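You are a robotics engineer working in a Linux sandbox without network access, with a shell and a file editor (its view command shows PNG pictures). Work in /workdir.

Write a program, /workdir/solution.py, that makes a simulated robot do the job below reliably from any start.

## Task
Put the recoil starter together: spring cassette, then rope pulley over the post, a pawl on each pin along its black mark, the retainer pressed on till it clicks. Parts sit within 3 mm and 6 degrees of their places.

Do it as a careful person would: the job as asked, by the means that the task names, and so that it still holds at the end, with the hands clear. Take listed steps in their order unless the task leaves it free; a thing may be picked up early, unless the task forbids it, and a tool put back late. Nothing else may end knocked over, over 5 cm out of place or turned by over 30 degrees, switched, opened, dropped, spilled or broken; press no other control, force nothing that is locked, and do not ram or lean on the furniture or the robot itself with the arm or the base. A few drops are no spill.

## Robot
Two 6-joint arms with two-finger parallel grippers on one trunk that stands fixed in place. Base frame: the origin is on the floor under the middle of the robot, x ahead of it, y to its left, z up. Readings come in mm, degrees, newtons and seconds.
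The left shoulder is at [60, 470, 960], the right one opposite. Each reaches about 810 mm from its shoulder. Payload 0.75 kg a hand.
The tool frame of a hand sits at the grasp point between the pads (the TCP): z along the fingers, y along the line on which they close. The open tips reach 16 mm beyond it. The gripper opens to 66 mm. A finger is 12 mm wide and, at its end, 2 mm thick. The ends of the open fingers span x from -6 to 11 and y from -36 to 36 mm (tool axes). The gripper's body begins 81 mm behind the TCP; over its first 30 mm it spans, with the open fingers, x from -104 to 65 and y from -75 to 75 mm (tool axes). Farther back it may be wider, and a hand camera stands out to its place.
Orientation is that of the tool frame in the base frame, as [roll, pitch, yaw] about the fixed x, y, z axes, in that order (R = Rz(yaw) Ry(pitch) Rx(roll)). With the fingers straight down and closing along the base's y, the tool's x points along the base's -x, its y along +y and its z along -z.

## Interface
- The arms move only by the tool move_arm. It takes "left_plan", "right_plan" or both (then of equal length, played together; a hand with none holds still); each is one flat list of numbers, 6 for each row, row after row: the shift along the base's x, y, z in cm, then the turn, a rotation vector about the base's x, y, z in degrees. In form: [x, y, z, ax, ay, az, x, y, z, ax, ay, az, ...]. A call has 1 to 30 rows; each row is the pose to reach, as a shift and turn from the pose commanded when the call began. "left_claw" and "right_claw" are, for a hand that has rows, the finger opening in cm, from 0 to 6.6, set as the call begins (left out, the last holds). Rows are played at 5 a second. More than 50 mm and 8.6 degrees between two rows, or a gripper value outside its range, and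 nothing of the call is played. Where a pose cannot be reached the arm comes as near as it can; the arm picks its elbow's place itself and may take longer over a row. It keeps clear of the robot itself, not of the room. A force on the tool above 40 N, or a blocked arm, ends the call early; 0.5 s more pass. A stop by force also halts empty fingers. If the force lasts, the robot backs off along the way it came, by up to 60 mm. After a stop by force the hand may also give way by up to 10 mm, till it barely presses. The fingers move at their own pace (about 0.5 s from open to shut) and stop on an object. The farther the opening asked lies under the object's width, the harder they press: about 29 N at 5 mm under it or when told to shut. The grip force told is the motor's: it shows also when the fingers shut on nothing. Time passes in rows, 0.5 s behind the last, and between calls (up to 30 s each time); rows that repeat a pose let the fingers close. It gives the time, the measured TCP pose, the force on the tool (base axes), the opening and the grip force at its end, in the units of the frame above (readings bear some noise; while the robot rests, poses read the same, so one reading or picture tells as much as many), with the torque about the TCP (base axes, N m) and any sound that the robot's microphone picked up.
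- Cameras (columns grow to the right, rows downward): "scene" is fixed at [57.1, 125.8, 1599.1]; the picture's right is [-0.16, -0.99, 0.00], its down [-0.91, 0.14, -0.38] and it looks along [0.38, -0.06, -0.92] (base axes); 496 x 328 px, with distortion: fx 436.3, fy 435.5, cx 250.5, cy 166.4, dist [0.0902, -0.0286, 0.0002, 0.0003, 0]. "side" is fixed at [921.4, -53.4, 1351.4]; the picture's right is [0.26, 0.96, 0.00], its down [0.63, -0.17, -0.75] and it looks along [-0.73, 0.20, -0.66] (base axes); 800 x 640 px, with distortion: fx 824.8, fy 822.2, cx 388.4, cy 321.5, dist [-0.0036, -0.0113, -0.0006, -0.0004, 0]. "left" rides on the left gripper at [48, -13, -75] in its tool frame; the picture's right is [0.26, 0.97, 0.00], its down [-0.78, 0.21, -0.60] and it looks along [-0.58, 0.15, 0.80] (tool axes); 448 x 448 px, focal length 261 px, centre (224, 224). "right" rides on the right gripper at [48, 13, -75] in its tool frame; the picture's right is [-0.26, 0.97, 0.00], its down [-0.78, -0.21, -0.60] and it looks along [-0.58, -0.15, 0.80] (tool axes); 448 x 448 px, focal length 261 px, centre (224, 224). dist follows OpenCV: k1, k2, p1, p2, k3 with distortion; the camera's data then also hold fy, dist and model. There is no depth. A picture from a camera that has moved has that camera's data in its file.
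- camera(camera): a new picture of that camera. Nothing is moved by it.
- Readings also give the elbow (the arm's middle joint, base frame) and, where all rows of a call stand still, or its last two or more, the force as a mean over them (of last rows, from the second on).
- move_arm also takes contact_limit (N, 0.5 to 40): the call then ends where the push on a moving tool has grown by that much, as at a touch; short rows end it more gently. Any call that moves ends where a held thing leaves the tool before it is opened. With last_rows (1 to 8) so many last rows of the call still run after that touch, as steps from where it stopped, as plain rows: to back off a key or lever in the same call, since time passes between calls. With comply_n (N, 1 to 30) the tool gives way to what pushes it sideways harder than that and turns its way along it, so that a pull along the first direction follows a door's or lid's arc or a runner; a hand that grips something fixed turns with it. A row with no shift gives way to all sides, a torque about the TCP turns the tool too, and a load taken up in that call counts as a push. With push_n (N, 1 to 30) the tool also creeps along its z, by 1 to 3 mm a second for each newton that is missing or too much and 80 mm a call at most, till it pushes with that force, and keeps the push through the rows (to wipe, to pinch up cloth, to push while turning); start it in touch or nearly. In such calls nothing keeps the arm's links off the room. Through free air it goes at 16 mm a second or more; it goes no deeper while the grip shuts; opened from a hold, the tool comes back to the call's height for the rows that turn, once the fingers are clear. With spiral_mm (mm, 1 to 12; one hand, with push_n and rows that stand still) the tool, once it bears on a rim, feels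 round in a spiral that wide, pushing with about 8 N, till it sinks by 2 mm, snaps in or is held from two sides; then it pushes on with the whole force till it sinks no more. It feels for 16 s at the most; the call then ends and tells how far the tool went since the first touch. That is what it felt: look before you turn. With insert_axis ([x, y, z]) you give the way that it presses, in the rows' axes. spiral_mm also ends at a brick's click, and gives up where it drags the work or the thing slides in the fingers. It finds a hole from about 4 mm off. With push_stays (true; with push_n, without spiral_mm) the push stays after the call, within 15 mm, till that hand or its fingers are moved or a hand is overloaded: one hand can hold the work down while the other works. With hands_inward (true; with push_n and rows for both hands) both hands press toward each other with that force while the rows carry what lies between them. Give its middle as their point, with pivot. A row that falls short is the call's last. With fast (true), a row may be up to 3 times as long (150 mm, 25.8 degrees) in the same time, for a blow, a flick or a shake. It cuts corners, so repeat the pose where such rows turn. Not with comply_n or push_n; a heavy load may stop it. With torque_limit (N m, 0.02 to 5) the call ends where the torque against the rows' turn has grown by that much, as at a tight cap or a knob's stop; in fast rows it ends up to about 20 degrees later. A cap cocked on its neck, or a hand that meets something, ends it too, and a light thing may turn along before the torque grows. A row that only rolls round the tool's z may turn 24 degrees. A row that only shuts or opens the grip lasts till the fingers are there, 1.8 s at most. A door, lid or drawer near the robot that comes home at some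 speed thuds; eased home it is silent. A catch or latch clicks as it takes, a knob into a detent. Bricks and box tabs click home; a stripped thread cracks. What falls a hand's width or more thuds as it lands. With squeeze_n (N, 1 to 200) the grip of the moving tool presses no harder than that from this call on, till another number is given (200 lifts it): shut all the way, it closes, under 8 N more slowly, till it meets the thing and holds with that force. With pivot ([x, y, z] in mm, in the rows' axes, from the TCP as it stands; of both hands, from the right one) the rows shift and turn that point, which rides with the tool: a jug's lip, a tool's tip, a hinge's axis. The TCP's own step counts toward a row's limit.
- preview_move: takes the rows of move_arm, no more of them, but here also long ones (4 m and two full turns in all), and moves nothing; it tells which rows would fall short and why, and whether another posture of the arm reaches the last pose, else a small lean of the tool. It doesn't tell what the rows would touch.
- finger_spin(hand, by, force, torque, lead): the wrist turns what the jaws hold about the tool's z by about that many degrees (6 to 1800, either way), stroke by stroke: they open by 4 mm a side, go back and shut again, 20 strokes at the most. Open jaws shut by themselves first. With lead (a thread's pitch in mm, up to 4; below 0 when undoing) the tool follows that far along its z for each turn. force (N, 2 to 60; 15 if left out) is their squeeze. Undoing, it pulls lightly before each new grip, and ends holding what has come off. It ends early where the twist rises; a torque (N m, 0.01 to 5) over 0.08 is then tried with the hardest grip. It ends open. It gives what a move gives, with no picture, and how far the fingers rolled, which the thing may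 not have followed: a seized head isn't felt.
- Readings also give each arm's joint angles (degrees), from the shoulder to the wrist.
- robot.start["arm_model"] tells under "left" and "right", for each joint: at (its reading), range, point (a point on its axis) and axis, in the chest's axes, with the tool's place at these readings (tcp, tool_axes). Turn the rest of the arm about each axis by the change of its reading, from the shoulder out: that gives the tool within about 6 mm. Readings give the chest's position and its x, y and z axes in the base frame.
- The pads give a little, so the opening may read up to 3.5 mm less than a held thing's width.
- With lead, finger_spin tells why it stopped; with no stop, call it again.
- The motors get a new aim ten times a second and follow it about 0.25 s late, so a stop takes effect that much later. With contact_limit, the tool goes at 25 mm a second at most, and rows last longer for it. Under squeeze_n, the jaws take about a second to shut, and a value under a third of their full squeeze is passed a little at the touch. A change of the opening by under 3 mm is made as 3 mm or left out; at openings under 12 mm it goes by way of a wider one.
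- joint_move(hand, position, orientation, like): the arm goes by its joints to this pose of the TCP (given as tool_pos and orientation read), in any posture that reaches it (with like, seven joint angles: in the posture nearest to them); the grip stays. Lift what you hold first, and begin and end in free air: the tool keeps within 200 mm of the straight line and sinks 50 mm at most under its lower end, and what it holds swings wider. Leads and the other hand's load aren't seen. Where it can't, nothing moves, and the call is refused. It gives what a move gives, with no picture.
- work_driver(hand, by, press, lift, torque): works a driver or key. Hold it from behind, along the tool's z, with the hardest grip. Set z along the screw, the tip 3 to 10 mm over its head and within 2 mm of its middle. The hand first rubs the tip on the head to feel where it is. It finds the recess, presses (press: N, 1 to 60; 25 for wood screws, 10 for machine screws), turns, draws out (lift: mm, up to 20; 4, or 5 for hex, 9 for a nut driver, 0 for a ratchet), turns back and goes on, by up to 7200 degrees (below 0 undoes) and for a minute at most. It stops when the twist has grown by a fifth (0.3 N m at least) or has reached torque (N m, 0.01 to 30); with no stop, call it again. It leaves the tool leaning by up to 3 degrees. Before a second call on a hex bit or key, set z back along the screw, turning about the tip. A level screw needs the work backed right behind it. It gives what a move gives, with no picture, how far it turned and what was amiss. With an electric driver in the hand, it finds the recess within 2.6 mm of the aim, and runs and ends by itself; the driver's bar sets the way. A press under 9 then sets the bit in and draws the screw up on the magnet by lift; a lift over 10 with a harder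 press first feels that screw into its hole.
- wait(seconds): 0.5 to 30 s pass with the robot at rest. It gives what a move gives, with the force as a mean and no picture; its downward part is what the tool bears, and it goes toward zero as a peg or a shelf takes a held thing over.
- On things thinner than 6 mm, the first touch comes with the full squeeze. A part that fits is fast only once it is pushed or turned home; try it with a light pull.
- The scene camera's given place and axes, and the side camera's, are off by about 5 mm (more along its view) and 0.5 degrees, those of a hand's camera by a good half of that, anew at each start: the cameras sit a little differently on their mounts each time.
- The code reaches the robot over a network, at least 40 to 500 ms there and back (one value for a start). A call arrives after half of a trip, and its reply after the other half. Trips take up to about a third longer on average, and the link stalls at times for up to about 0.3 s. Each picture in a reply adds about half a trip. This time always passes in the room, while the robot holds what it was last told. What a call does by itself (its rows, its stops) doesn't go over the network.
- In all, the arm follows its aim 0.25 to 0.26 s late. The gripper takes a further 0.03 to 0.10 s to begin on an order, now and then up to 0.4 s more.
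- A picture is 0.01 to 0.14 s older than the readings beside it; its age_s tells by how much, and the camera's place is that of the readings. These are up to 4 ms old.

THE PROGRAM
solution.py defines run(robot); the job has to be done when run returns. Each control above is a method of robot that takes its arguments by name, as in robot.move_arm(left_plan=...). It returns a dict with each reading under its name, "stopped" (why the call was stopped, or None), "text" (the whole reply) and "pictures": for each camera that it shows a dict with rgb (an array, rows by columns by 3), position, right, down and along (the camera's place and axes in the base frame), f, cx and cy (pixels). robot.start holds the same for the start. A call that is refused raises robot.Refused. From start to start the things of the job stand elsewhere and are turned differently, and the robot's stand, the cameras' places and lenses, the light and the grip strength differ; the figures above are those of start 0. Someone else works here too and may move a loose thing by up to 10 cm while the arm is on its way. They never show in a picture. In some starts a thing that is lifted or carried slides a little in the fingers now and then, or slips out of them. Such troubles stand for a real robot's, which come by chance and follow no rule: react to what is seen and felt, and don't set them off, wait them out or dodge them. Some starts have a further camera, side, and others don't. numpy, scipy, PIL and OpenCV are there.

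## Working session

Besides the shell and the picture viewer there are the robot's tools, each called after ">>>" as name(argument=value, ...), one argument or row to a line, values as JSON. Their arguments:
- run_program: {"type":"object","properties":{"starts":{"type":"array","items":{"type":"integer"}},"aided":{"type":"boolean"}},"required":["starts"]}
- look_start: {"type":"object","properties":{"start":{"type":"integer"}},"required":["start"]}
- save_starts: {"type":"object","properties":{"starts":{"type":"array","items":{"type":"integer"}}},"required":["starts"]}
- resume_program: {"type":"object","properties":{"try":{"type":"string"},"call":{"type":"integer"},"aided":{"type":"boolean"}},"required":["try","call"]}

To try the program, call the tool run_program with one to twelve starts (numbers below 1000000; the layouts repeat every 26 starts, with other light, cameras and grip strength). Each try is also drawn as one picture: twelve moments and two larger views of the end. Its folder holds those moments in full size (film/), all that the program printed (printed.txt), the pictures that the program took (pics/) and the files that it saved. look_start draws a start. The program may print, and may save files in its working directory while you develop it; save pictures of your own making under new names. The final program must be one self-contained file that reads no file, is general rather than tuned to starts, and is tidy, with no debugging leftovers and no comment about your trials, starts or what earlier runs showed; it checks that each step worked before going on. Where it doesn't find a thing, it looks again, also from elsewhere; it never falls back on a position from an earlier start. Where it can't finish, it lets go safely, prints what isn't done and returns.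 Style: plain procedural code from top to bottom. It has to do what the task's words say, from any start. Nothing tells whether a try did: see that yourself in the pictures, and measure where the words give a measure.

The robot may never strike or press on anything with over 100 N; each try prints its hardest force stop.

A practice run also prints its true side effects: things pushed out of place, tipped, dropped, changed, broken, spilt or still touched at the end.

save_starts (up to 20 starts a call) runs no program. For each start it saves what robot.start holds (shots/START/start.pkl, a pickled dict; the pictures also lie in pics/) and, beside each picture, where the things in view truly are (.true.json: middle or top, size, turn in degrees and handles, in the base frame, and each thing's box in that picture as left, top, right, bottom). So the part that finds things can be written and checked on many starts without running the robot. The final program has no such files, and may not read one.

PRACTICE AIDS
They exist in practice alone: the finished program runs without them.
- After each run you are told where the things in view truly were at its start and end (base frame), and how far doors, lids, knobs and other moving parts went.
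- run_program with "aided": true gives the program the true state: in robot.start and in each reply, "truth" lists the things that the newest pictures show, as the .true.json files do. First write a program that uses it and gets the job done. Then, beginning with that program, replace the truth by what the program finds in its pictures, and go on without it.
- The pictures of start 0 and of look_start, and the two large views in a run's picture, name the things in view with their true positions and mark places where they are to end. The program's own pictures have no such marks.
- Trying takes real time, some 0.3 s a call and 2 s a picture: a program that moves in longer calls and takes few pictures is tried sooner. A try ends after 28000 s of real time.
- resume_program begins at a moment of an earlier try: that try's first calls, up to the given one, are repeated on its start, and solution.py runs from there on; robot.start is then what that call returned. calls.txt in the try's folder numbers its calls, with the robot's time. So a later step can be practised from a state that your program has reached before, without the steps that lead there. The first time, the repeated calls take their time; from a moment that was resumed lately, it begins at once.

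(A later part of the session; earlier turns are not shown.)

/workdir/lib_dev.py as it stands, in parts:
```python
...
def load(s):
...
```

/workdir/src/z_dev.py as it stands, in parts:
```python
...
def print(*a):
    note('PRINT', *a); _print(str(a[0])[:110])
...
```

```bash
cd /workdir; grep -vE '^(mount| survey| clutter|view)' runs/019_start1/notes.txt | cut -c1-150 | head -150
```

```text
INSTALL pawl call 180
  [0 see_pawl t=259.0]
  sight pawl [ 490. -172.] 1.0 [ 495.84 -164.51  698.65] -107.43
PLAN pawl 2.83 right tilt 15 w 10.5 seat [17.  0.] [ 32.23  48.3   84.26  10.48  31.99 -37.33]
  [1 over_pawl t=263.5]
  over 1.0 [-0.05 -0.45 -0.07 -0.17  0.02  0.1 ] 0.3
  [2 over_pawl t=266.2]
  over 1.0 [ 0.51  0.41  0.42 -0.31  0.    0.03] 0.71
    z -0.07 [ 0.56  0.69 -0.05] [-5.6, -3.7, 3.9] 42.0
  grip at [-0.56 -0.69  0.05 -0.49  0.34 -0.1 ]
  width 10.8
  [3 held_pawl t=277.5]
  held 0.98 [-0.1  -0.57  0.46 -0.52 -0.1   0.46] loose 0.98 [ 0.27 -0.68  0.82 -0.49 -0.54  0.35]
  [4 aim_pawl t=280.7]
  held 0.98 [-0.17 -0.56  0.29 -0.52 -0.13  0.62] loose 1.0 [-0.03 -0.61  0.42 -0.63 -0.37  0.54]
  housing q 0.93 [ -3.62 -17.18  -1.96  -0.15  -0.03  -0.26]
  pulley q 0.9 [ 0.08  0.37 -0.2  -0.13 -0.09 -0.02]
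  [5 aim_pawl t=286.9]
  held 0.95 [-0.26 -0.49  0.24 -0.28 -0.02  0.51] loose 1.0 [ 0.11 -0.58  0.59 -0.18 -0.48  0.39]
  housing q 0.93 [ 0.46  0.31  0.3  -0.    0.03 -0.05]
  pulley q 0.85 [ 0.01 -0.05 -0.1  -0.06  0.12 -0.03]
  lined [ 0.58 -0.19 -0.94  0.01  0.2  -0.14]
  [6 aim_pawl t=297.4]
  held 0.95 [-0.17 -0.51  0.36 -0.2   0.28  0.61] loose 0.97 [ 0.02 -0.57  0.58 -0.17  0.2   0.62]
  housing q 0.94 [ 0.01 -0.13 -0.25 -0.06 -0.04 -0.02]
  pulley q 0.87 [-0.04  0.06  0.04 -0.01  0.03  0.02]
  lined [ 0.05  0.8  -1.5  -0.18 -0.16 -0.3 ]
  [7 aim_pawl t=303.5]
  held 0.98 [-0.15 -0.47  0.3  -0.18  0.12  0.46] loose 0.97 [-0.05 -0.55  0.47 -0.36  0.33  0.65]
  housing q 0.93 [ 0.12  0.    0.29 -0.03 -0.04 -0.07]
  pulley q 0.82 [-0.01 -0.09 -0.02 -0.13  0.08  0.02]
  lined [ 0.01 -0.09  1.31  0.4   0.12  0.16]
    z 8.19 [-0.11 -0.91  7.91] [-7.2, -8.6, 3.7] 10.8
    z 5.19 [0.15 0.84 6.66] [-7.2, -9.3, 3.3] 10.8
    z 2.19 [0.93 1.48 4.32] [-6.8, -7.9, 2.3] 10.8
    z -0.81 [-0.49 -0.29 -0.7 ] [-3.7, -4.1, 2.6] 10.8
  LOWERED pawl -0.7
  [8 open_pawl t=310.7]
  [9 after_pawl t=313.9]
  housing q 0.95 [ 0.89  1.01 -0.22  0.02  0.01  0.01]
  pulley q 0.82 [ 1.14  0.74  0.3   0.08  0.21 -0.73]
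  CHECK pawl 0.97 [-0.75 -0.22 -1.25 -0.54  0.29 -1.52]
  MARK -1.0
INSTALL pawl call 239
  [10 see_pawl t=317.1]
  sight pawl [ 308. -104.] 1.0 [307.52 -99.1  697.99] -48.44
PLAN pawl 3.65 right tilt 15 w 10.5 seat [-17.   0.] [ 62.08  46.32  88.81 -18.2   50.85 133.6 ]
  [11 over_pawl t=326.5]
  over 1.0 [ 1.09 -0.19 -0.12 -0.24  0.2  -0.03] -0.41
  [12 over_pawl t=329.4]
  over 0.91 [ 0.38 -0.07  0.33 -0.08  0.01 -0.01] -0.08
    z 0.0 [0.85 1.65 1.39] [-2.6, -4.1, 3.4] 42.0
    z -1.39 [0.68 1.33 0.2 ] [-2.7, -3.6, 3.9] 42.0
  grip at [-0.68 -1.33 -0.2  -0.68  0.22 -0.22]
  width 10.8
  [13 held_pawl t=341.9]
  held 0.96 [ 0.84  0.26  0.72 -0.13 -0.14 -1.49] loose 0.96 [ 0.06  0.54  1.55 -0.27  0.37 -1.55]
  [14 aim_pawl t=349.6]
  held 0.98 [ 0.76  0.28  0.66 -0.15 -0.06 -1.51] loose 0.98 [ 0.11  0.52  1.33 -0.15  0.33 -1.53]
  housing q 0.95 [-0.32 -0.15  0.19 -0.06  0.11 -0.09]
  pawl on pin 0.92 [-0.23 -0.28 -0.23 -0.48  0.28 -0.24]
  pulley q 0.81 [-0.24  0.05 -0.02 -0.01 -0.02  0.  ]
  by pawl [-2.84]
  [15 aim_pawl t=364.1]
  held 0.91 [ 0.81  0.3   0.6  -0.05  0.02 -1.58] loose 0.91 [ 0.29  0.5   1.15  0.02  0.37 -1.61]
  housing q 0.94 [0.04 0.13 0.02 0.   0.08 0.03]
  pawl on pin 0.92 [-0.09  0.04 -0.02 -0.33  0.26  0.08]
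  pulley q 0.78 [ 0.01 -0.06 -0.28 -0.06 -0.22  3.61]
  by pawl [-3.7]
  lined [-0.09 -0.16  0.07  0.53  0.09  0.23]
    z 9.43 [ 1.1   0.75 10.39] [-4.3, -3.5, 2.7] 10.8
    z 6.43 [1.02 0.73 7.18] [-0.1, -0.5, 3.3] 10.8
    z 3.43 [0.98 0.53 4.77] [0.3, 0.5, 2.4] 10.8
    z 0.43 [1.45 0.33 0.77] [-9.3, -10.3, 3.5] 10.8
    z -0.84 [ 1.42 -0.82 -0.82] [-6.1, -7.5, 4.2] 10.8
  LOWERED pawl -0.82
  [16 open_pawl t=372.4]
  [17 after_pawl t=375.8]
  housing q 0.92 [-1.11 -0.88  0.23 -0.05 -0.05 -0.12]
  pawl on pin 0.91 [ 0.35  2.12  0.14 -0.28  0.08 -2.46]
  pulley q 0.75 [-1.48  0.25  0.34  0.01  0.02  1.66]
  by pawl [-3.03]
  CHECK pawl 0.9 [ 1.31 -1.27 -1.25 -1.78  0.33  1.65]
  MARK 0.69
  MARK 2.94
  OFF MARK 2.94
  [18 pinch_pawl t=379.2]
  housing q 0.89 [ 0.01 -0.44 -0.21  0.03  0.05  0.06]
  pawl on pin 0.93 [-0.16 -0.    0.01 -0.25  0.23  0.06]
  pawl on pin 0.94 [ 0.31  0.21 -0.32 -0.14 -0.1   0.06]
  pulley q 0.71 [-0.04 -0.37 -0.14  0.16  0.    3.45]
  by pawl [-2.43  0.95]
  [19 pinch_pawl t=381.8]
  housing q 0.94 [ 0.07 -0.01 -0.07  0.11  0.02  0.04]
  pawl on pin 0.92 [-0.1   0.02  0.02 -0.31  0.25 -0.07]
  pawl on pin 0.97 [ 0.08 -0.1   0.02 -0.13 -0.12 -0.06]
  pulley q 0.66 [-0.2   0.66  0.29 -0.3  -0.12  0.38]
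  by pawl [-4.84  4.11]
  [20 pinch_pawl t=388.6]
  housing q 0.92 [0.86 0.06 0.33 0.02 0.11 0.24]
  pawl on pin 0.94 [-0.07 -0.21  0.04 -0.13  0.19  0.06]
  pawl on pin 0.96 [ 0.04  0.14  0.18 -0.28 -0.16  0.17]
  pulley q 0.63 [ 0.21 -0.32 -0.28 -0.52 -0.2  -0.23]
  by pawl [-3.86  4.26]
  pinch at [-1.07 -0.85 -0.44  0.43 -0.35  0.11]
  [21 pinched_pawl t=400.9]
  [22 pinched_pawl t=402.4]
  [23 pinched_pawl t=403.6]
  [24 after_pawl t=406.6]
  housing q 0.91 [ 1.49 -1.18  0.    0.    0.09  0.81]
  pawl on pin 0.92 [ 0.25 -0.12 -0.03 -0.27  0.19 -0.02]
  pawl on pin 0.94 [ 0.58  0.47 -0.17 -0.16 -0.14  2.13]
  pulley q 0.7 [ 0.24 -0.56 -0.08 -0.02  0.06  0.68]
  by pawl [-2.01  3.09]
INSTALL retainer call 323
  [25 see_retainer t=410.5]
  sight retainer [ 410. -146.] 0.91 [ 414.96 -143.15  698.09] -0.0
PLAN retainer 1.96 right tilt 15 w 20.5 seat [0. 0.] [ 42.35  40.58 100.6   -0.65  20.84  -2.16]
  [26 over_retainer t=414.7]
  over 0.82 [ 0.5   0.06 -0.39 -0.44  0.46  0.  ] -0.59
  [27 over_retainer t=417.6]
  over 0.8 [ 0.38 -0.57  0.97 -0.58  0.05 -0.  ] 0.38
    z 0.0 [-0.73  1.65 -0.49] [-6.0, -5.3, 4.0] 45.8
  grip at [ 0.73 -1.65  0.49 -0.63 -0.22 -0.34]
  width 20.3
  [28 held_retainer t=427.1]
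  held 0.78 [-1.24 -0.52  0.84 -0.17 -0.1  -0.  ] loose 0.78 [-1.72 -0.78  1.23 -1.04  2.13  0.01]
  [29 aim_retainer t=430.0]
  held 0.61 [-0.41  0.12 -0.08 -0.3   0.92  0.  ] loose 0.63 [-1.7  -0.88  1.18 -1.52  2.28  0.  ]
  housing q 0.92 [-0.28 -0.22 -0.53 -0.04  0.04 -0.04]
  pawl on pin 0.82 [ 0.1   0.04 -0.09 -0.35  0.03  0.18]
  pawl on pin 0.0 [0. 0. 0. 0. 0. 0.]
  pulley q 0.78 [ 0.07  0.29  0.13  0.01  0.11 -0.  ]
  by pawl [-3.24]
  [30 aim_retainer t=444.2]
  held 0.66 [-0.49 -0.29  0.19 -1.18  0.64  0.  ] loose 0.75 [-1.79 -0.89  1.26 -1.36  2.43  0.  ]
  housing q 0.94 [ 0.15  0.31  0.33 -0.02  0.06 -0.  ]
  pawl on pin 0.97 [ 0.01 -0.58 -0.06 -0.12  0.09  1.99]
  pawl on pin 0.0 [0. 0. 0. 0. 0. 0.]
  pulley q 0.63 [-0.08  0.08  0.07  0.01 -0.06 -0.  ]
  by pawl [0.23]
  lined [0.91 1.66 0.79 1.06 0.39 0.  ]
  [31 aim_retainer t=449.0]
  held 0.61 [-0.52 -0.1   0.09 -0.7   0.94 -0.  ] loose 0.67 [-1.72 -0.87  1.19 -1.46  2.3   0.  ]
  housing q 0.93 [-0.07  0.02 -0.03 -0.01  0.08 -0.08]
  pawl on pin 0.85 [-0.15 -0.02  0.   -0.05  0.04  0.02]
  pawl on pin 0.0 [0. 0. 0. 0. 0. 0.]
  pulley q 0.66 [ 0.06 -0.07 -0.13  0.01  0.07 -0.  ]
  by pawl [-0.21]
  lined [-0.13 -0.44  0.15 -0.28 -0.13  0.  ]
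```

```bash
cd /workdir && cat > t_mv.py <<'E'
import pickle,numpy as np,sys,glob
np.set_printoptions(precision=2,suppress=True,linewidth=220,sign=' ')
M=pickle.load(open(glob.glob(f'runs/{sys.argv[1]}*/moves.pkl')[0],'rb'))
for side,start,path,way,cmd,q,free in M[int(sys.argv[2]):int(sys.argv[3])]:
    f=lambda v:' '.join(f'{x:6.2f}' for x in v)
    print(side[0],int(free),len(path),'want',f((path[-1]-start)[:5]),'| way',' '.join('-0+'[int(w)+1] for w in way[:5]),'| got',f((q-start)[:5]),'| trail',f((cmd-q)[:5]))
print(q)
E
python t_mv.py 019 0 75
```

```text
l 1 47 want  65.54 -61.89  39.01   8.69  42.10 | way + + - - - | got  66.27 -62.36  39.25   5.18  40.80 | trail  -0.01  -0.25   0.91   1.07  -1.43
r 1 39 want  53.99  46.52 -10.63  -0.51 -25.63 | way + + + - - | got  54.03  45.54  -8.76  -0.61 -26.56 | trail   0.53   0.91  -0.59  -0.70   0.33
r 1 11 want  -2.89  -1.98   4.68  11.08 -25.55 | way - - + + - | got  -3.00  -1.32   3.69  12.07 -24.58 | trail   0.04  -1.14   0.41  -1.66  -1.20
r 1 10 want   0.14   4.05   0.94   0.15  -5.52 | way + + - + - | got   0.11   3.74   1.23   1.06  -5.22 | trail   0.67   0.57  -0.58  -1.98  -0.92
r 1 8 want  -0.05   3.07  -0.75  -0.21  -2.53 | way - + - + - | got  -0.08   3.04  -0.32   0.64  -2.34 | trail   0.10   0.61  -1.02  -2.27  -0.93
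r 1 1 want   0.00   0.00   0.00  -0.42  -0.96 | way 0 0 0 - - | got  -0.02   0.07  -0.14   0.18  -0.49 | trail   0.43  -0.16  -0.53  -2.47  -1.28
r 1 1 want   0.00   0.00   0.00  -0.56  -0.28 | way 0 0 0 - - | got   0.00   0.01  -0.04  -0.01   0.03 | trail   0.40  -0.10  -0.63  -2.66  -1.32
r 1 1 want   0.00   0.00   0.00  -0.59  -0.25 | way 0 0 0 - - | got  -0.02  -0.01   0.03  -0.23  -0.10 | trail   0.43  -0.08  -0.70  -2.69  -1.28
r 0 3 want   0.00   0.13  -0.03   0.03  -0.10 | way 0 + 0 0 - | got   0.00   0.15  -0.00   0.00  -0.55 | trail   0.40   0.59  -0.70  -2.39  -0.74
r 1 12 want   0.00  -7.80   0.70  -2.03   6.92 | way 0 - - - + | got   0.06  -7.36   0.13  -2.23   6.84 | trail   0.34  -1.24  -0.45  -2.27  -1.10
r 1 12 want  16.28  15.87 -33.13 -10.51  15.36 | way + + - - + | got  16.36  15.84 -32.61 -11.33  14.36 | trail   0.62   0.18  -0.97  -1.58  -0.15
r 1 6 want   1.38  -1.88   5.33   0.25  -3.00 | way + - + + - | got   1.39  -1.76   5.39  -0.49  -3.94 | trail   0.61  -1.34  -0.33  -1.22   0.19
r 1 1 want   0.00   0.00  -0.33   0.71   1.22 | way 0 0 - + + | got  -0.01  -0.09  -0.13   0.61   0.72 | trail   0.32  -0.55  -1.24  -1.57   0.12
r 1 6 want  -0.00   0.92   0.11   0.14  -0.78 | way 0 + + + - | got  -0.04   0.38   0.16  -0.28  -1.25 | trail   0.35   0.60  -0.59  -1.20   0.30
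r 1 1 want   0.00   0.52   0.00   0.57   0.41 | way 0 + 0 + + | got   0.03   0.37   0.08   0.50  -0.13 | trail   0.28   0.75  -1.02  -1.39   0.55
r 1 1 want   0.00   0.00   0.00   0.00   0.57 | way 0 0 0 0 + | got  -0.01  -0.00  -0.03   0.05   0.71 | trail   0.32   0.06  -0.91  -1.53   0.09
r 1 2 want  -0.11   0.25  -0.33   0.18   0.21 | way - + - + + | got  -0.27   0.63  -0.32   0.40   0.31 | trail   0.17   0.37  -1.31  -1.65   0.07
r 1 1 want   0.00  -0.39   0.00   0.36  -0.10 | way 0 - 0 + - | got   0.02  -0.05   0.04   0.21   0.01 | trail   0.46  -1.37  -0.99  -1.36   0.02
r 1 1 want   0.00  -0.36   0.00   0.10  -0.15 | way 0 - 0 + - | got   0.01  -0.10  -0.04   0.37   0.24 | trail   0.46  -1.63  -0.91  -1.73  -0.31
r 1 1 want   0.00  -0.24   0.00  -0.31  -0.35 | way 0 - 0 - - | got  -0.01  -0.39  -0.14  -0.52  -0.11 | trail   0.49  -1.48  -0.82  -1.45  -0.32
r 1 1 want   0.00   0.21   0.00   0.26  -0.11 | way 0 + 0 + - | got  -0.01   0.04  -0.07   0.04  -0.37 | trail   0.48   0.08  -0.89  -1.26   0.09
r 1 1 want   0.00   0.19   0.00   0.25   0.33 | way 0 + 0 + + | got   0.01  -0.04   0.12   0.32  -0.26 | trail   0.46   0.31  -1.07  -1.47   0.52
r 1 1 want   0.00   0.18   0.00  -0.11   0.46 | way 0 + 0 - + | got  -0.02   0.04  -0.05  -0.10   0.20 | trail   0.49   0.45  -0.90  -1.54   0.43
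r 1 1 want   0.00   0.00   0.00   0.00   0.49 | way 0 0 0 0 + | got  -0.00  -0.03   0.03   0.19   0.61 | trail   0.47  -0.22  -0.99  -1.66   0.15
r 1 1 want   0.00   0.18   0.00  -0.13  -0.33 | way 0 + 0 - - | got   0.00   0.07  -0.10  -0.20  -0.29 | trail   0.47   0.55  -0.86  -1.45   0.18
r 1 1 want   0.00   0.00   0.00   0.07   0.22 | way 0 0 0 + + | got   0.02  -0.01   0.05   0.28   0.38 | trail   0.45  -0.14  -1.00  -1.61   0.05
r 1 1 want   0.00   0.00   0.00  -0.29  -0.23 | way 0 0 0 - - | got   0.01   0.00   0.00  -0.23  -0.01 | trail   0.46  -0.15  -0.96  -1.64  -0.07
r 1 1 want   0.00   0.00   0.00  -0.09  -0.22 | way 0 0 0 - - | got  -0.01  -0.06   0.13   0.01  -0.17 | trail   0.48  -0.09  -1.08  -1.71   0.01
r 1 1 want   0.00   0.00   0.00  -0.07  -0.19 | way 0 0 0 - - | got  -0.01   0.08  -0.19  -0.18   0.19 | trail   0.48  -0.23  -0.77  -1.53  -0.34
r 1 3 want   0.17   0.33  -0.37  -0.44   0.06 | way + + - - + | got   0.31   0.48  -0.36  -0.56  -0.12 | trail   0.63   0.40  -1.32  -1.48   0.07
r 1 1 want   0.00   0.00   0.00  -0.37   0.00 | way 0 0 0 - 0 | got  -0.02   0.06  -0.18  -0.35  -0.37 | trail   0.36  -0.35  -0.78  -1.57   0.33
r 1 1 want   0.00   0.00   0.00   0.06   0.61 | way 0 0 0 + + | got   0.02  -0.04   0.14  -0.13   0.60 | trail   0.32  -0.26  -1.10  -1.27  -0.03
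r 1 1 want   0.00   0.00   0.00   0.14  -0.16 | way 0 0 0 + - | got  -0.01   0.03  -0.10   0.01   0.07 | trail   0.34  -0.33  -0.86  -1.25  -0.26
r 1 1 want   0.00   0.00   0.00   0.16  -0.10 | way 0 0 0 + - | got  -0.00  -0.05   0.09   0.00  -0.15 | trail   0.34  -0.25  -1.06  -1.17  -0.08
r 1 1 want   0.00   0.00   0.00   0.17  -0.05 | way 0 0 0 + - | got   0.03   0.05  -0.14   0.11  -0.50 | trail   0.31  -0.35  -0.82  -1.21   0.34
r 1 1 want   0.00   0.00   0.00   0.00   0.61 | way 0 0 0 0 + | got  -0.02  -0.02   0.01   0.07   0.60 | trail   0.36  -0.28  -0.98  -1.36   0.09
r 0 3 want   0.00   0.31  -0.00   0.00  -0.31 | way 0 + 0 0 - | got  -0.02   0.29   0.05  -0.10  -0.15 | trail   0.36   0.42  -1.02  -1.19  -0.08
r 0 3 want   0.02   0.33  -0.07   0.10  -0.45 | way 0 + - + - | got   0.02   0.18  -0.04   0.23  -0.53 | trail   0.33   0.55  -1.35  -1.37   0.16
r 0 3 want   0.00   0.46  -0.05  -0.12  -0.22 | way 0 + - - - | got  -0.02   0.32  -0.13   0.01  -0.39 | trail   0.35   0.54  -1.23  -1.48   0.25
r 0 3 want   0.02   0.46   0.06  -0.13  -0.12 | way 0 + + - - | got   0.01   0.39   0.16  -0.04  -0.05 | trail   0.35   0.48  -0.72  -1.44   0.01
r 1 6 want   0.00  -2.89  -0.08  -0.03   2.97 | way 0 - - 0 + | got  -0.01  -2.35  -0.47   0.04   3.32 | trail   0.34  -1.54  -0.92  -1.37  -0.27
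r 1 11 want   6.02 -23.65  45.70  -0.90   2.01 | way + - + + + | got   5.86 -24.86  45.43  -0.98   2.24 | trail   0.79  -0.33   0.04  -1.17  -0.29
r 1 33 want   6.52   8.15 -12.14 -14.66   3.97 | way + + + - - | got   7.52   8.77 -12.28 -17.11   5.01 | trail  -0.21   0.46   0.19   1.13  -1.19
r 1 11 want  -1.12   4.28   0.18   1.66  -5.82 | way - + - - - | got  -1.09   4.39   0.03   0.10  -4.71 | trail  -0.83   0.35  -0.37   1.22  -1.68
r 1 8 want  -0.07   2.74  -0.29   1.10  -3.43 | way - + - - - | got  -0.10   2.62  -0.05   0.15  -3.12 | trail  -0.80   0.47  -0.61   1.24  -1.32
r 1 1 want   0.00   0.00   0.00   0.96  -0.65 | way 0 0 0 + - | got   0.01  -0.00  -0.01   0.23  -0.65 | trail  -0.51  -0.23  -0.25   1.49  -1.13
r 1 1 want   0.00   0.00   0.00   0.71   0.00 | way 0 0 0 + 0 | got  -0.00  -0.04   0.08  -0.02  -0.20 | trail  -0.49  -0.19  -0.34   1.80  -0.94
r 1 1 want   0.00   0.00   0.00   0.73   0.12 | way 0 0 0 + + | got   0.00   0.02  -0.04   0.75  -0.01 | trail  -0.50  -0.26  -0.22   1.33  -1.00
r 0 3 want   0.00   0.25  -0.06  -0.04  -0.19 | way 0 + - 0 - | got  -0.02   0.04  -0.01  -0.07  -0.37 | trail  -0.48   0.68  -0.66   1.33  -0.90
r 0 3 want   0.02   0.40  -0.09   0.01   0.04 | way 0 + - 0 - | got   0.00   0.11   0.07  -0.05  -0.18 | trail  -0.49   0.75  -0.78   1.35  -0.86
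r 1 12 want   0.00  -8.26   0.69   1.32   7.30 | way 0 - - + + | got   0.11  -8.00   0.07   1.37   7.51 | trail  -0.61  -1.20   0.01   1.30  -1.29
r 1 32 want -16.15  16.19 -32.73  17.50  -6.04 | way - + - + + | got -16.94  15.81 -31.00  20.25  -7.44 | trail  -0.01   0.58  -1.71  -1.42   0.23
r 1 5 want   1.05   0.79  -0.94  -3.65   0.01 | way + + - - + | got   0.81   0.98  -1.34  -1.47  -0.51 | trail   0.83   0.39  -1.32  -2.05  -0.09
r 1 1 want   0.00   0.00   0.00  -1.42   0.93 | way 0 0 0 - + | got   0.01   0.02  -0.07  -0.72   0.69 | trail   0.53  -0.33  -0.90  -1.45  -0.16
r 1 1 want   0.00   0.00   0.00  -0.71   0.33 | way 0 0 0 - + | got   0.04  -0.10   0.05  -0.49   0.12 | trail   0.50  -0.21  -1.02  -1.25  -0.10
r 1 1 want   0.00   0.00   0.00  -0.35   0.24 | way 0 0 0 - + | got   0.01   0.01  -0.04  -0.00   0.03 | trail   0.53  -0.32  -0.93  -1.46  -0.01
r 1 1 want   0.00   0.00   0.00  -0.37   0.26 | way 0 0 0 - + | got  -0.00   0.05  -0.14  -0.00   0.09 | trail   0.53  -0.36  -0.83  -1.62   0.03
r 1 1 want   0.00   0.00   0.00  -0.37   0.33 | way 0 0 0 - + | got  -0.00  -0.05   0.13  -0.33  -0.09 | trail   0.54  -0.26  -1.10  -1.45   0.35
r 1 7 want   0.19   0.84   0.50  -0.62  -1.32 | way + + + - - | got   0.40   0.69   0.65  -0.60  -1.59 | trail   0.63   0.53  -0.76  -1.44   0.37
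r 1 1 want   0.00   0.00   0.00  -0.74   0.18 | way 0 0 0 - + | got   0.01   0.04  -0.22  -0.28   0.78 | trail   0.32  -0.21  -0.89  -1.88  -0.40
r 1 1 want   0.00   0.00   0.00  -0.51  -0.28 | way 0 0 0 - - | got  -0.01  -0.09   0.16  -0.26  -0.48 | trail   0.34  -0.08  -1.27  -1.86   0.16
r 1 1 want   0.00   0.00   0.00  -0.20   0.00 | way 0 0 0 - 0 | got  -0.00   0.01  -0.07   0.00   0.06 | trail   0.33  -0.18  -1.04  -1.91  -0.01
r 1 1 want   0.00   0.18   0.00  -0.20  -0.11 | way 0 + 0 - - | got   0.02   0.22  -0.13  -0.21  -0.19 | trail   0.31   0.49  -0.98  -1.78   0.13
r 1 1 want   0.00   0.00   0.00   0.00   0.25 | way 0 0 0 0 + | got  -0.00   0.02  -0.07   0.00   0.04 | trail   0.33  -0.24  -1.04  -1.74   0.28
r 1 1 want   0.00   0.00   0.00  -0.05   0.29 | way 0 0 0 - + | got  -0.01   0.01  -0.03   0.00   0.03 | trail   0.34  -0.22  -1.08  -1.84   0.42
r 1 1 want   0.00   0.00   0.00   0.00   0.31 | way 0 0 0 0 + | got   0.00  -0.06  -0.26  -0.04   0.82 | trail   0.33  -0.15  -0.85  -1.72  -0.25
r 1 1 want   0.00   0.20   0.00   0.00  -0.26 | way 0 + 0 0 - | got  -0.01   0.17   0.11  -0.00  -0.28 | trail   0.34   0.52  -1.22  -1.76   0.08
r 1 1 want   0.00   0.00   0.00   0.00  -0.11 | way 0 0 0 0 - | got  -0.02   0.07  -0.11   0.02  -0.05 | trail   0.35  -0.25  -1.00  -1.78   0.01
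r 0 3 want   0.00   0.31  -0.00   0.01  -0.31 | way 0 + 0 0 - | got   0.01   0.32  -0.18  -0.12  -0.34 | trail   0.32   0.51  -0.93  -1.64   0.08
r 0 3 want  -0.01   0.30   0.17   0.13  -0.27 | way 0 + + + - | got   0.01   0.31   0.03  -0.01  -0.34 | trail   0.32   0.51  -0.62  -1.57   0.12
r 0 3 want  -0.01   0.30   0.13   0.14  -0.22 | way 0 + + + - | got  -0.01   0.13   0.25   0.01  -0.49 | trail   0.33   0.69  -0.89  -1.57   0.30
r 0 3 want  -0.00   0.49  -0.15   0.14  -0.03 | way 0 + - + - | got  -0.01   0.62  -0.47  -0.11   0.04 | trail   0.34   0.39  -1.15  -1.46  -0.03
r 0 3 want   0.01   0.01   0.30   0.25  -0.19 | way 0 + + + - | got  -0.00   0.19  -0.12  -0.25   0.21 | trail   0.34   0.33  -0.34  -1.20  -0.36
r 1 6 want   0.00  -2.91  -0.08  -0.03   2.99 | way 0 - - 0 + | got  -0.00  -2.29  -0.69  -0.36   3.27 | trail   0.33  -1.50  -0.85  -1.43  -0.25
r 1 6 want  -0.71   0.97  -0.51   5.72  -5.21 | way - + - + - | got  -0.73   0.89  -0.87   5.26  -4.53 | trail   0.05  -0.02  -0.50  -1.25  -0.75
[ 45.5   55.85  54.83   3.35  47.26 -14.69]
```

```bash
cd /workdir && ls && wc -l src/* && cat src/build.sh && cat src/a_geo.py src/b_move.py
```

```text
a.txt
b.txt
base_dev.py
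calib1.py
calib2.py
calib3.py
calib4.py
calib5.py
calib6.py
calib7.py
col_dev.py
dv.py
ed.py
errs.pkl
h.txt
lib_dev.py
mont.py
obs6.pkl
pics
plan_dev.py
resume.txt
runs
shots
solution.py
src
start0
summary.txt
sv.py
t1.py
t2.py
t_clut.py
t_find.py
t_find2.py
t_mask.py
t_mount.py
t_mv.py
v1.py
v2.py
v3.py
v4.py
v5.py
v6.py
viewlog.py
vis_dev.py
vlog.py
  115 src/a_geo.py
  137 src/b_move.py
    5 src/build.sh
  290 src/c_see.py
  121 src/d_find.py
  113 src/e_plan.py
  256 src/f_look.py
  438 src/g_job.py
  108 src/x_exp1.py
   17 src/x_exp2.py
   15 src/x_exp3.py
   56 src/z_dev.py
 1671 total
#!/bin/bash
cd /workdir/src
if [ "$1" = final ]; then cat a_geo.py b_move.py c_see.py d_find.py e_plan.py f_look.py g_job.py | grep -vE '^\s*(note|keep)[(.]' > ../solution.py
else cat a_geo.py b_move.py c_see.py d_find.py e_plan.py f_look.py g_job.py z_dev.py > ../solution.py; fi
python -m pyflakes ../solution.py 2>/dev/null; python -c "import ast;ast.parse(open('../solution.py').read())"; wc -l ../solution.py
"""Assemble a recoil starter: spring cassette, rope pulley, two pawls, retainer.

Poses are 4x4 matrices in the base frame, lengths are in mm, angles in degrees.
A part's frame stands on its underside, on the axis of its hole.
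"""
from itertools import product
from types import SimpleNamespace

import cv2
import numpy as np
from numpy.linalg import inv, norm
from scipy.optimize import least_squares
from scipy.spatial.transform import Rotation

# ------------------------------------------------------------------ the robot

SHOULDER = {"left": np.array([60.0, 470, 960]), "right": np.array([60.0, -470, 960])}
UPPER_ARM, FOREARM, HAND = (59.55, 0, 300), 300.0, 199.7
WRIST_REACH = 598.0
JOINT_LOW = np.array([-165, -95, 27, -70, 18, -165])
JOINT_HIGH = np.array([165, 66, 165, 70, 120, 165])
FRICTION = np.array([0.30, 0.70, 0.35, 0.05, 0.00, 0.10])   # a moving joint trails by this
FINGERTIP = np.array([3.3, 0, 16.3])                        # between the tips, tool frame
WIDE_OPEN = 66.0


class Failure(Exception):
    """A step has not worked."""


# ------------------------------------------------------------------ geometry

def pose(xyz=(0, 0, 0), yaw=0.0, pitch=0.0):
    """A shift, then a turn about z, then a turn about the new y."""
    a, b = np.radians(yaw), np.radians(pitch)
    ca, sa, cb, sb = np.cos(a), np.sin(a), np.cos(b), np.sin(b)
    return np.array([[ca * cb, -sa, ca * sb, xyz[0]],
                     [sa * cb, ca, sa * sb, xyz[1]],
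                     [-sb, 0, cb, xyz[2]],
                     [0, 0, 0, 1]])


def rigid(rotation, position):
    result = np.eye(4)
    result[:3, :3], result[:3, 3] = rotation, position
    return result


def from_vector(vector):
    """The pose of six numbers: a shift and a rotation vector."""
    return rigid(Rotation.from_rotvec(vector[3:], degrees=True).as_matrix(), vector[:3])


def to_vector(frame):
    return np.r_[frame[:3, 3], Rotation.from_matrix(frame[:3, :3]).as_rotvec(degrees=True)]


def carry_points(frame, points):
    return np.asarray(points) @ frame[:3, :3].T + frame[:3, 3]


def raised(frame, height):
    return pose((0, 0, height)) @ frame


def wrap(angle):
    return (angle + 180) % 360 - 180


def bearing(vector):
    return np.degrees(np.arctan2(vector[1], vector[0]))


def heading(angle):
    return np.stack([np.cos(np.radians(angle)), np.sin(np.radians(angle))], -1)


def yaw_of(frame):
    return bearing(frame[:, 0])


def lean_of(frame):
    return np.degrees(np.arccos(np.clip(frame[2, 2], -1, 1)))


def level(frame, height=0.0):
    """The frame set upright, turned about the point of its axis at this height."""
    return pose(carry_points(frame, (0, 0, height)) - (0, 0, height), yaw_of(frame))


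def apart(first, second):
    """Distance of two frames, seen from above."""
    return norm(first[:2, 3] - second[:2, 3])


def forward(side, q):
    """Tool pose for waist, shoulder, elbow, forearm roll, wrist pitch and wrist roll."""
    return (pose(SHOULDER[side], q[0], q[1]) @ pose(UPPER_ARM, 0, q[2])
            @ pose((0, 0, FOREARM), q[3], q[4]) @ pose((0, 0, HAND), q[5]))


def backward(side, tool):
    """Joint angles for a tool pose; beyond reach the elbow comes out straight."""
    wrist = tool[:3, 3] - HAND * tool[:3, 2] - SHOULDER[side]
    upper, crank = norm(UPPER_ARM), np.arctan2(UPPER_ARM[0], UPPER_ARM[2])
    cosine = (wrist @ wrist - upper ** 2 - FOREARM ** 2) / (2 * upper * FOREARM)
    bend = np.arccos(np.clip(cosine, -1, 1))
    lift = (np.arctan2(norm(wrist[:2]), wrist[2]) - crank
            - np.arctan2(FOREARM * np.sin(bend), upper + FOREARM * np.cos(bend)))
    waist, shoulder, elbow = bearing(wrist), np.degrees(lift), np.degrees(bend + crank)
    rest = pose(yaw=waist, pitch=shoulder + elbow)[:3, :3].T @ tool[:3, :3]
    return np.array([waist, shoulder, elbow, bearing(rest[:, 2]), lean_of(rest),
                     bearing((-rest[2, 0], rest[2, 1]))])


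# ------------------------------------------------------------------ moving an arm

def new_arm(robot, side):
    """An arm's state. offsets: true minus read joint angles; sag: commanded minus read."""
    arm = SimpleNamespace(robot=robot, side=side, offsets=np.zeros(6), sag=np.zeros(6),
                          calibrated=False, bench=BENCH_HEIGHT, parked=False, grasp=None)
    take_reading(arm, robot.start)
    arm.command = forward(side, arm.joints)
    arm.mount = arm.given_mount = inv(arm.command) @ prepare(robot.start["pictures"][side]).camera
    return arm


def take_reading(arm, reply):
    turn = Rotation.from_euler("xyz", reply[arm.side + "_orientation"], degrees=True)
    arm.joints = backward(arm.side, rigid(turn.as_matrix(), reply[arm.side + "_tool_pos"]))
    arm.opening = reply[arm.side + "_gripper_width"]
    arm.reply = reply


def tool_of(arm):
    """Where the tool truly is."""
    return forward(arm.side, arm.joints + arm.offsets)


def joints_for(arm, tool):
    """What the joints read when the tool truly has this pose."""
    return backward(arm.side, tool) - arm.offsets


def send(arm, commands, **options):
    """Play commanded poses, in calls of at most 30 rows."""
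    for first in range(0, len(commands), 30):
        rows, batch = [], commands[first:first + 30]
        for command in batch:
            turn = Rotation.from_matrix(command[:3, :3] @ arm.command[:3, :3].T)
            rows += [*(command[:3, 3] - arm.command[:3, 3]) / 10, *turn.as_rotvec(degrees=True)]
        reply = arm.robot.move_arm(**{arm.side + "_plan": [float(v) for v in rows]}, **options)
        take_reading(arm, reply)
        arm.command = batch[-1]
        if reply["stopped"]:
            arm.command = forward(arm.side, arm.joints)
            raise Failure(f"the {arm.side} arm was stopped: {reply['stopped']}")


def follow(arm, path, free=True):
    """Run through joint angles, leading each joint by its friction and its sag."""
    start = last = arm.joints
    way, commands = np.zeros(6), [arm.command]
    for q in path:
        moving = np.abs(q - last) > 0.04
        way, last = np.where(moving, np.sign(q - last), way), np.where(moving, q, last)
        command = forward(arm.side, q + arm.sag + way * FRICTION)
        change = to_vector(inv(commands[-1]) @ command)
        rows = int(max(norm(change[:3]) / 45, norm(change[3:]) / 8)) + 1
        commands += [commands[-1] @ from_vector(change * (k + 1) / rows) for k in range(rows)]
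    send(arm, commands[1:])
    note.moves.append((arm.side, start, path, way, backward(arm.side, arm.command), arm.joints, free))
    if free:
        trail = backward(arm.side, arm.command) - arm.joints
        arm.sag += (way != 0) * (trail - way * FRICTION - arm.sag) * (1, 1, 1, 0.4, 0.4, 0.4)


def line(side, start, goal, step=30.0):
    """Tool poses from start to goal. The wrist goes straight and the hand turns the way
    that its roll joint allows; the steps are short at both ends."""
    ends = []
    for tool in (start, goal):
        wrist = tool[:3, 3] - HAND * tool[:3, 2]
        angles = Rotation.from_matrix(tool[:3, :3] * [-1, 1, -1]).as_euler("ZYX", degrees=True)
        waist = bearing(wrist - SHOULDER[side])
        ends.append(np.r_[wrist[:2], tool[2, 3], waist + wrap(angles[0] - waist), angles[1:]])
    change = ends[1] - ends[0]
    count = int(1.5 * max(norm(change[:3]), 5 * norm(change[3:])) / step) + 2
    shares = (1 - np.cos(np.pi * np.arange(1, count + 1) / count)) / 2
    states = ends[0] + np.outer(shares, change)
    turns = Rotation.from_euler("ZYX", states[:, 3:], degrees=True).as_matrix() * [-1, 1, -1]
    return [rigid(turn, (*(state[:2] + HAND * turn[:2, 2]), state[2]))
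            for state, turn in zip(states, turns)]


def move(arm, *goals, step=30.0, free=True):
    """Go through true tool poses in straight lines."""
    stops = [tool_of(arm), *goals]
    tools = [tool for a, b in zip(stops, stops[1:]) for tool in line(arm.side, a, b, step)]
    follow(arm, [joints_for(arm, tool) for tool in tools], free)


def set_opening(arm, opening, **options):
    send(arm, [arm.command] * 3, **{arm.side + "_claw": float(opening) / 10}, **options)


def miss(arm, q, goal, point):
    """By how much a point of the tool and the tool's turn miss the goal at these joints."""
    tool = forward(arm.side, q + arm.offsets)
    turn = Rotation.from_matrix(goal[:3, :3] @ tool[:3, :3].T).as_rotvec(degrees=True)
    return np.r_[carry_points(goal, point) - carry_points(tool, point), turn]


def settle(arm, goal, point=FINGERTIP, across=1.0, upright=1.5, rounds=12):
    """Bring a point of the tool to its goal, within the given errors across and upright.
    Joints move in jerks, so each round uses only those that are worth moving."""
    scale = np.array([across, across, upright, 1.2, 1.2, 1.5])
    for _ in range(rounds):
        error = miss(arm, arm.joints, goal, point) / scale
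        if norm(error[:2]) < 1 and np.abs(error[2:]).max() < 1:
            return True
        effect = np.array([error - miss(arm, arm.joints + unit, goal, point) / scale
                           for unit in np.eye(6)]).T
        options = []
        for used in map(np.array, product((False, True), repeat=6)):
            if used.any():
                change = np.zeros(6)
                change[used] = np.linalg.lstsq(effect[:, used], error, rcond=None)[0]
                scatter = effect * used * [0.1, 0.1, 0.1, 0.05, 0.05, 0.05]
                options.append((norm(error - effect @ change) ** 2 + norm(scatter) ** 2, change))
        follow(arm, [arm.joints + min(options, key=lambda option: option[0])[1]])
    return False


def lower(arm, goal, point, beyond, press):
    """Let a point of the tool straight down, until it is so far beyond its goal, or stays behind
    its command by press. Gives the height at which it is left over the goal."""
    start = tool_of(arm)
    top = height = wanted = -miss(arm, arm.joints, goal, point)[2]
    while height > 0.6 - beyond and wanted > height - press:
        step = np.clip(height + beyond, 1, 3)
        follow(arm, [joints_for(arm, raised(start, wanted - top - step * k / 3)) for k in (1, 2, 3)], free=False)
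        wanted, height = wanted - step, -miss(arm, arm.joints, goal, point)[2]
        note('    z', wanted, -miss(arm, arm.joints, goal, point)[:3], arm.reply[arm.side + '_force'], arm.opening)
    return height


def relax(arm):
    """Stop pressing, and stay."""
    send(arm, [forward(arm.side, arm.joints + arm.sag)] * 2)
```

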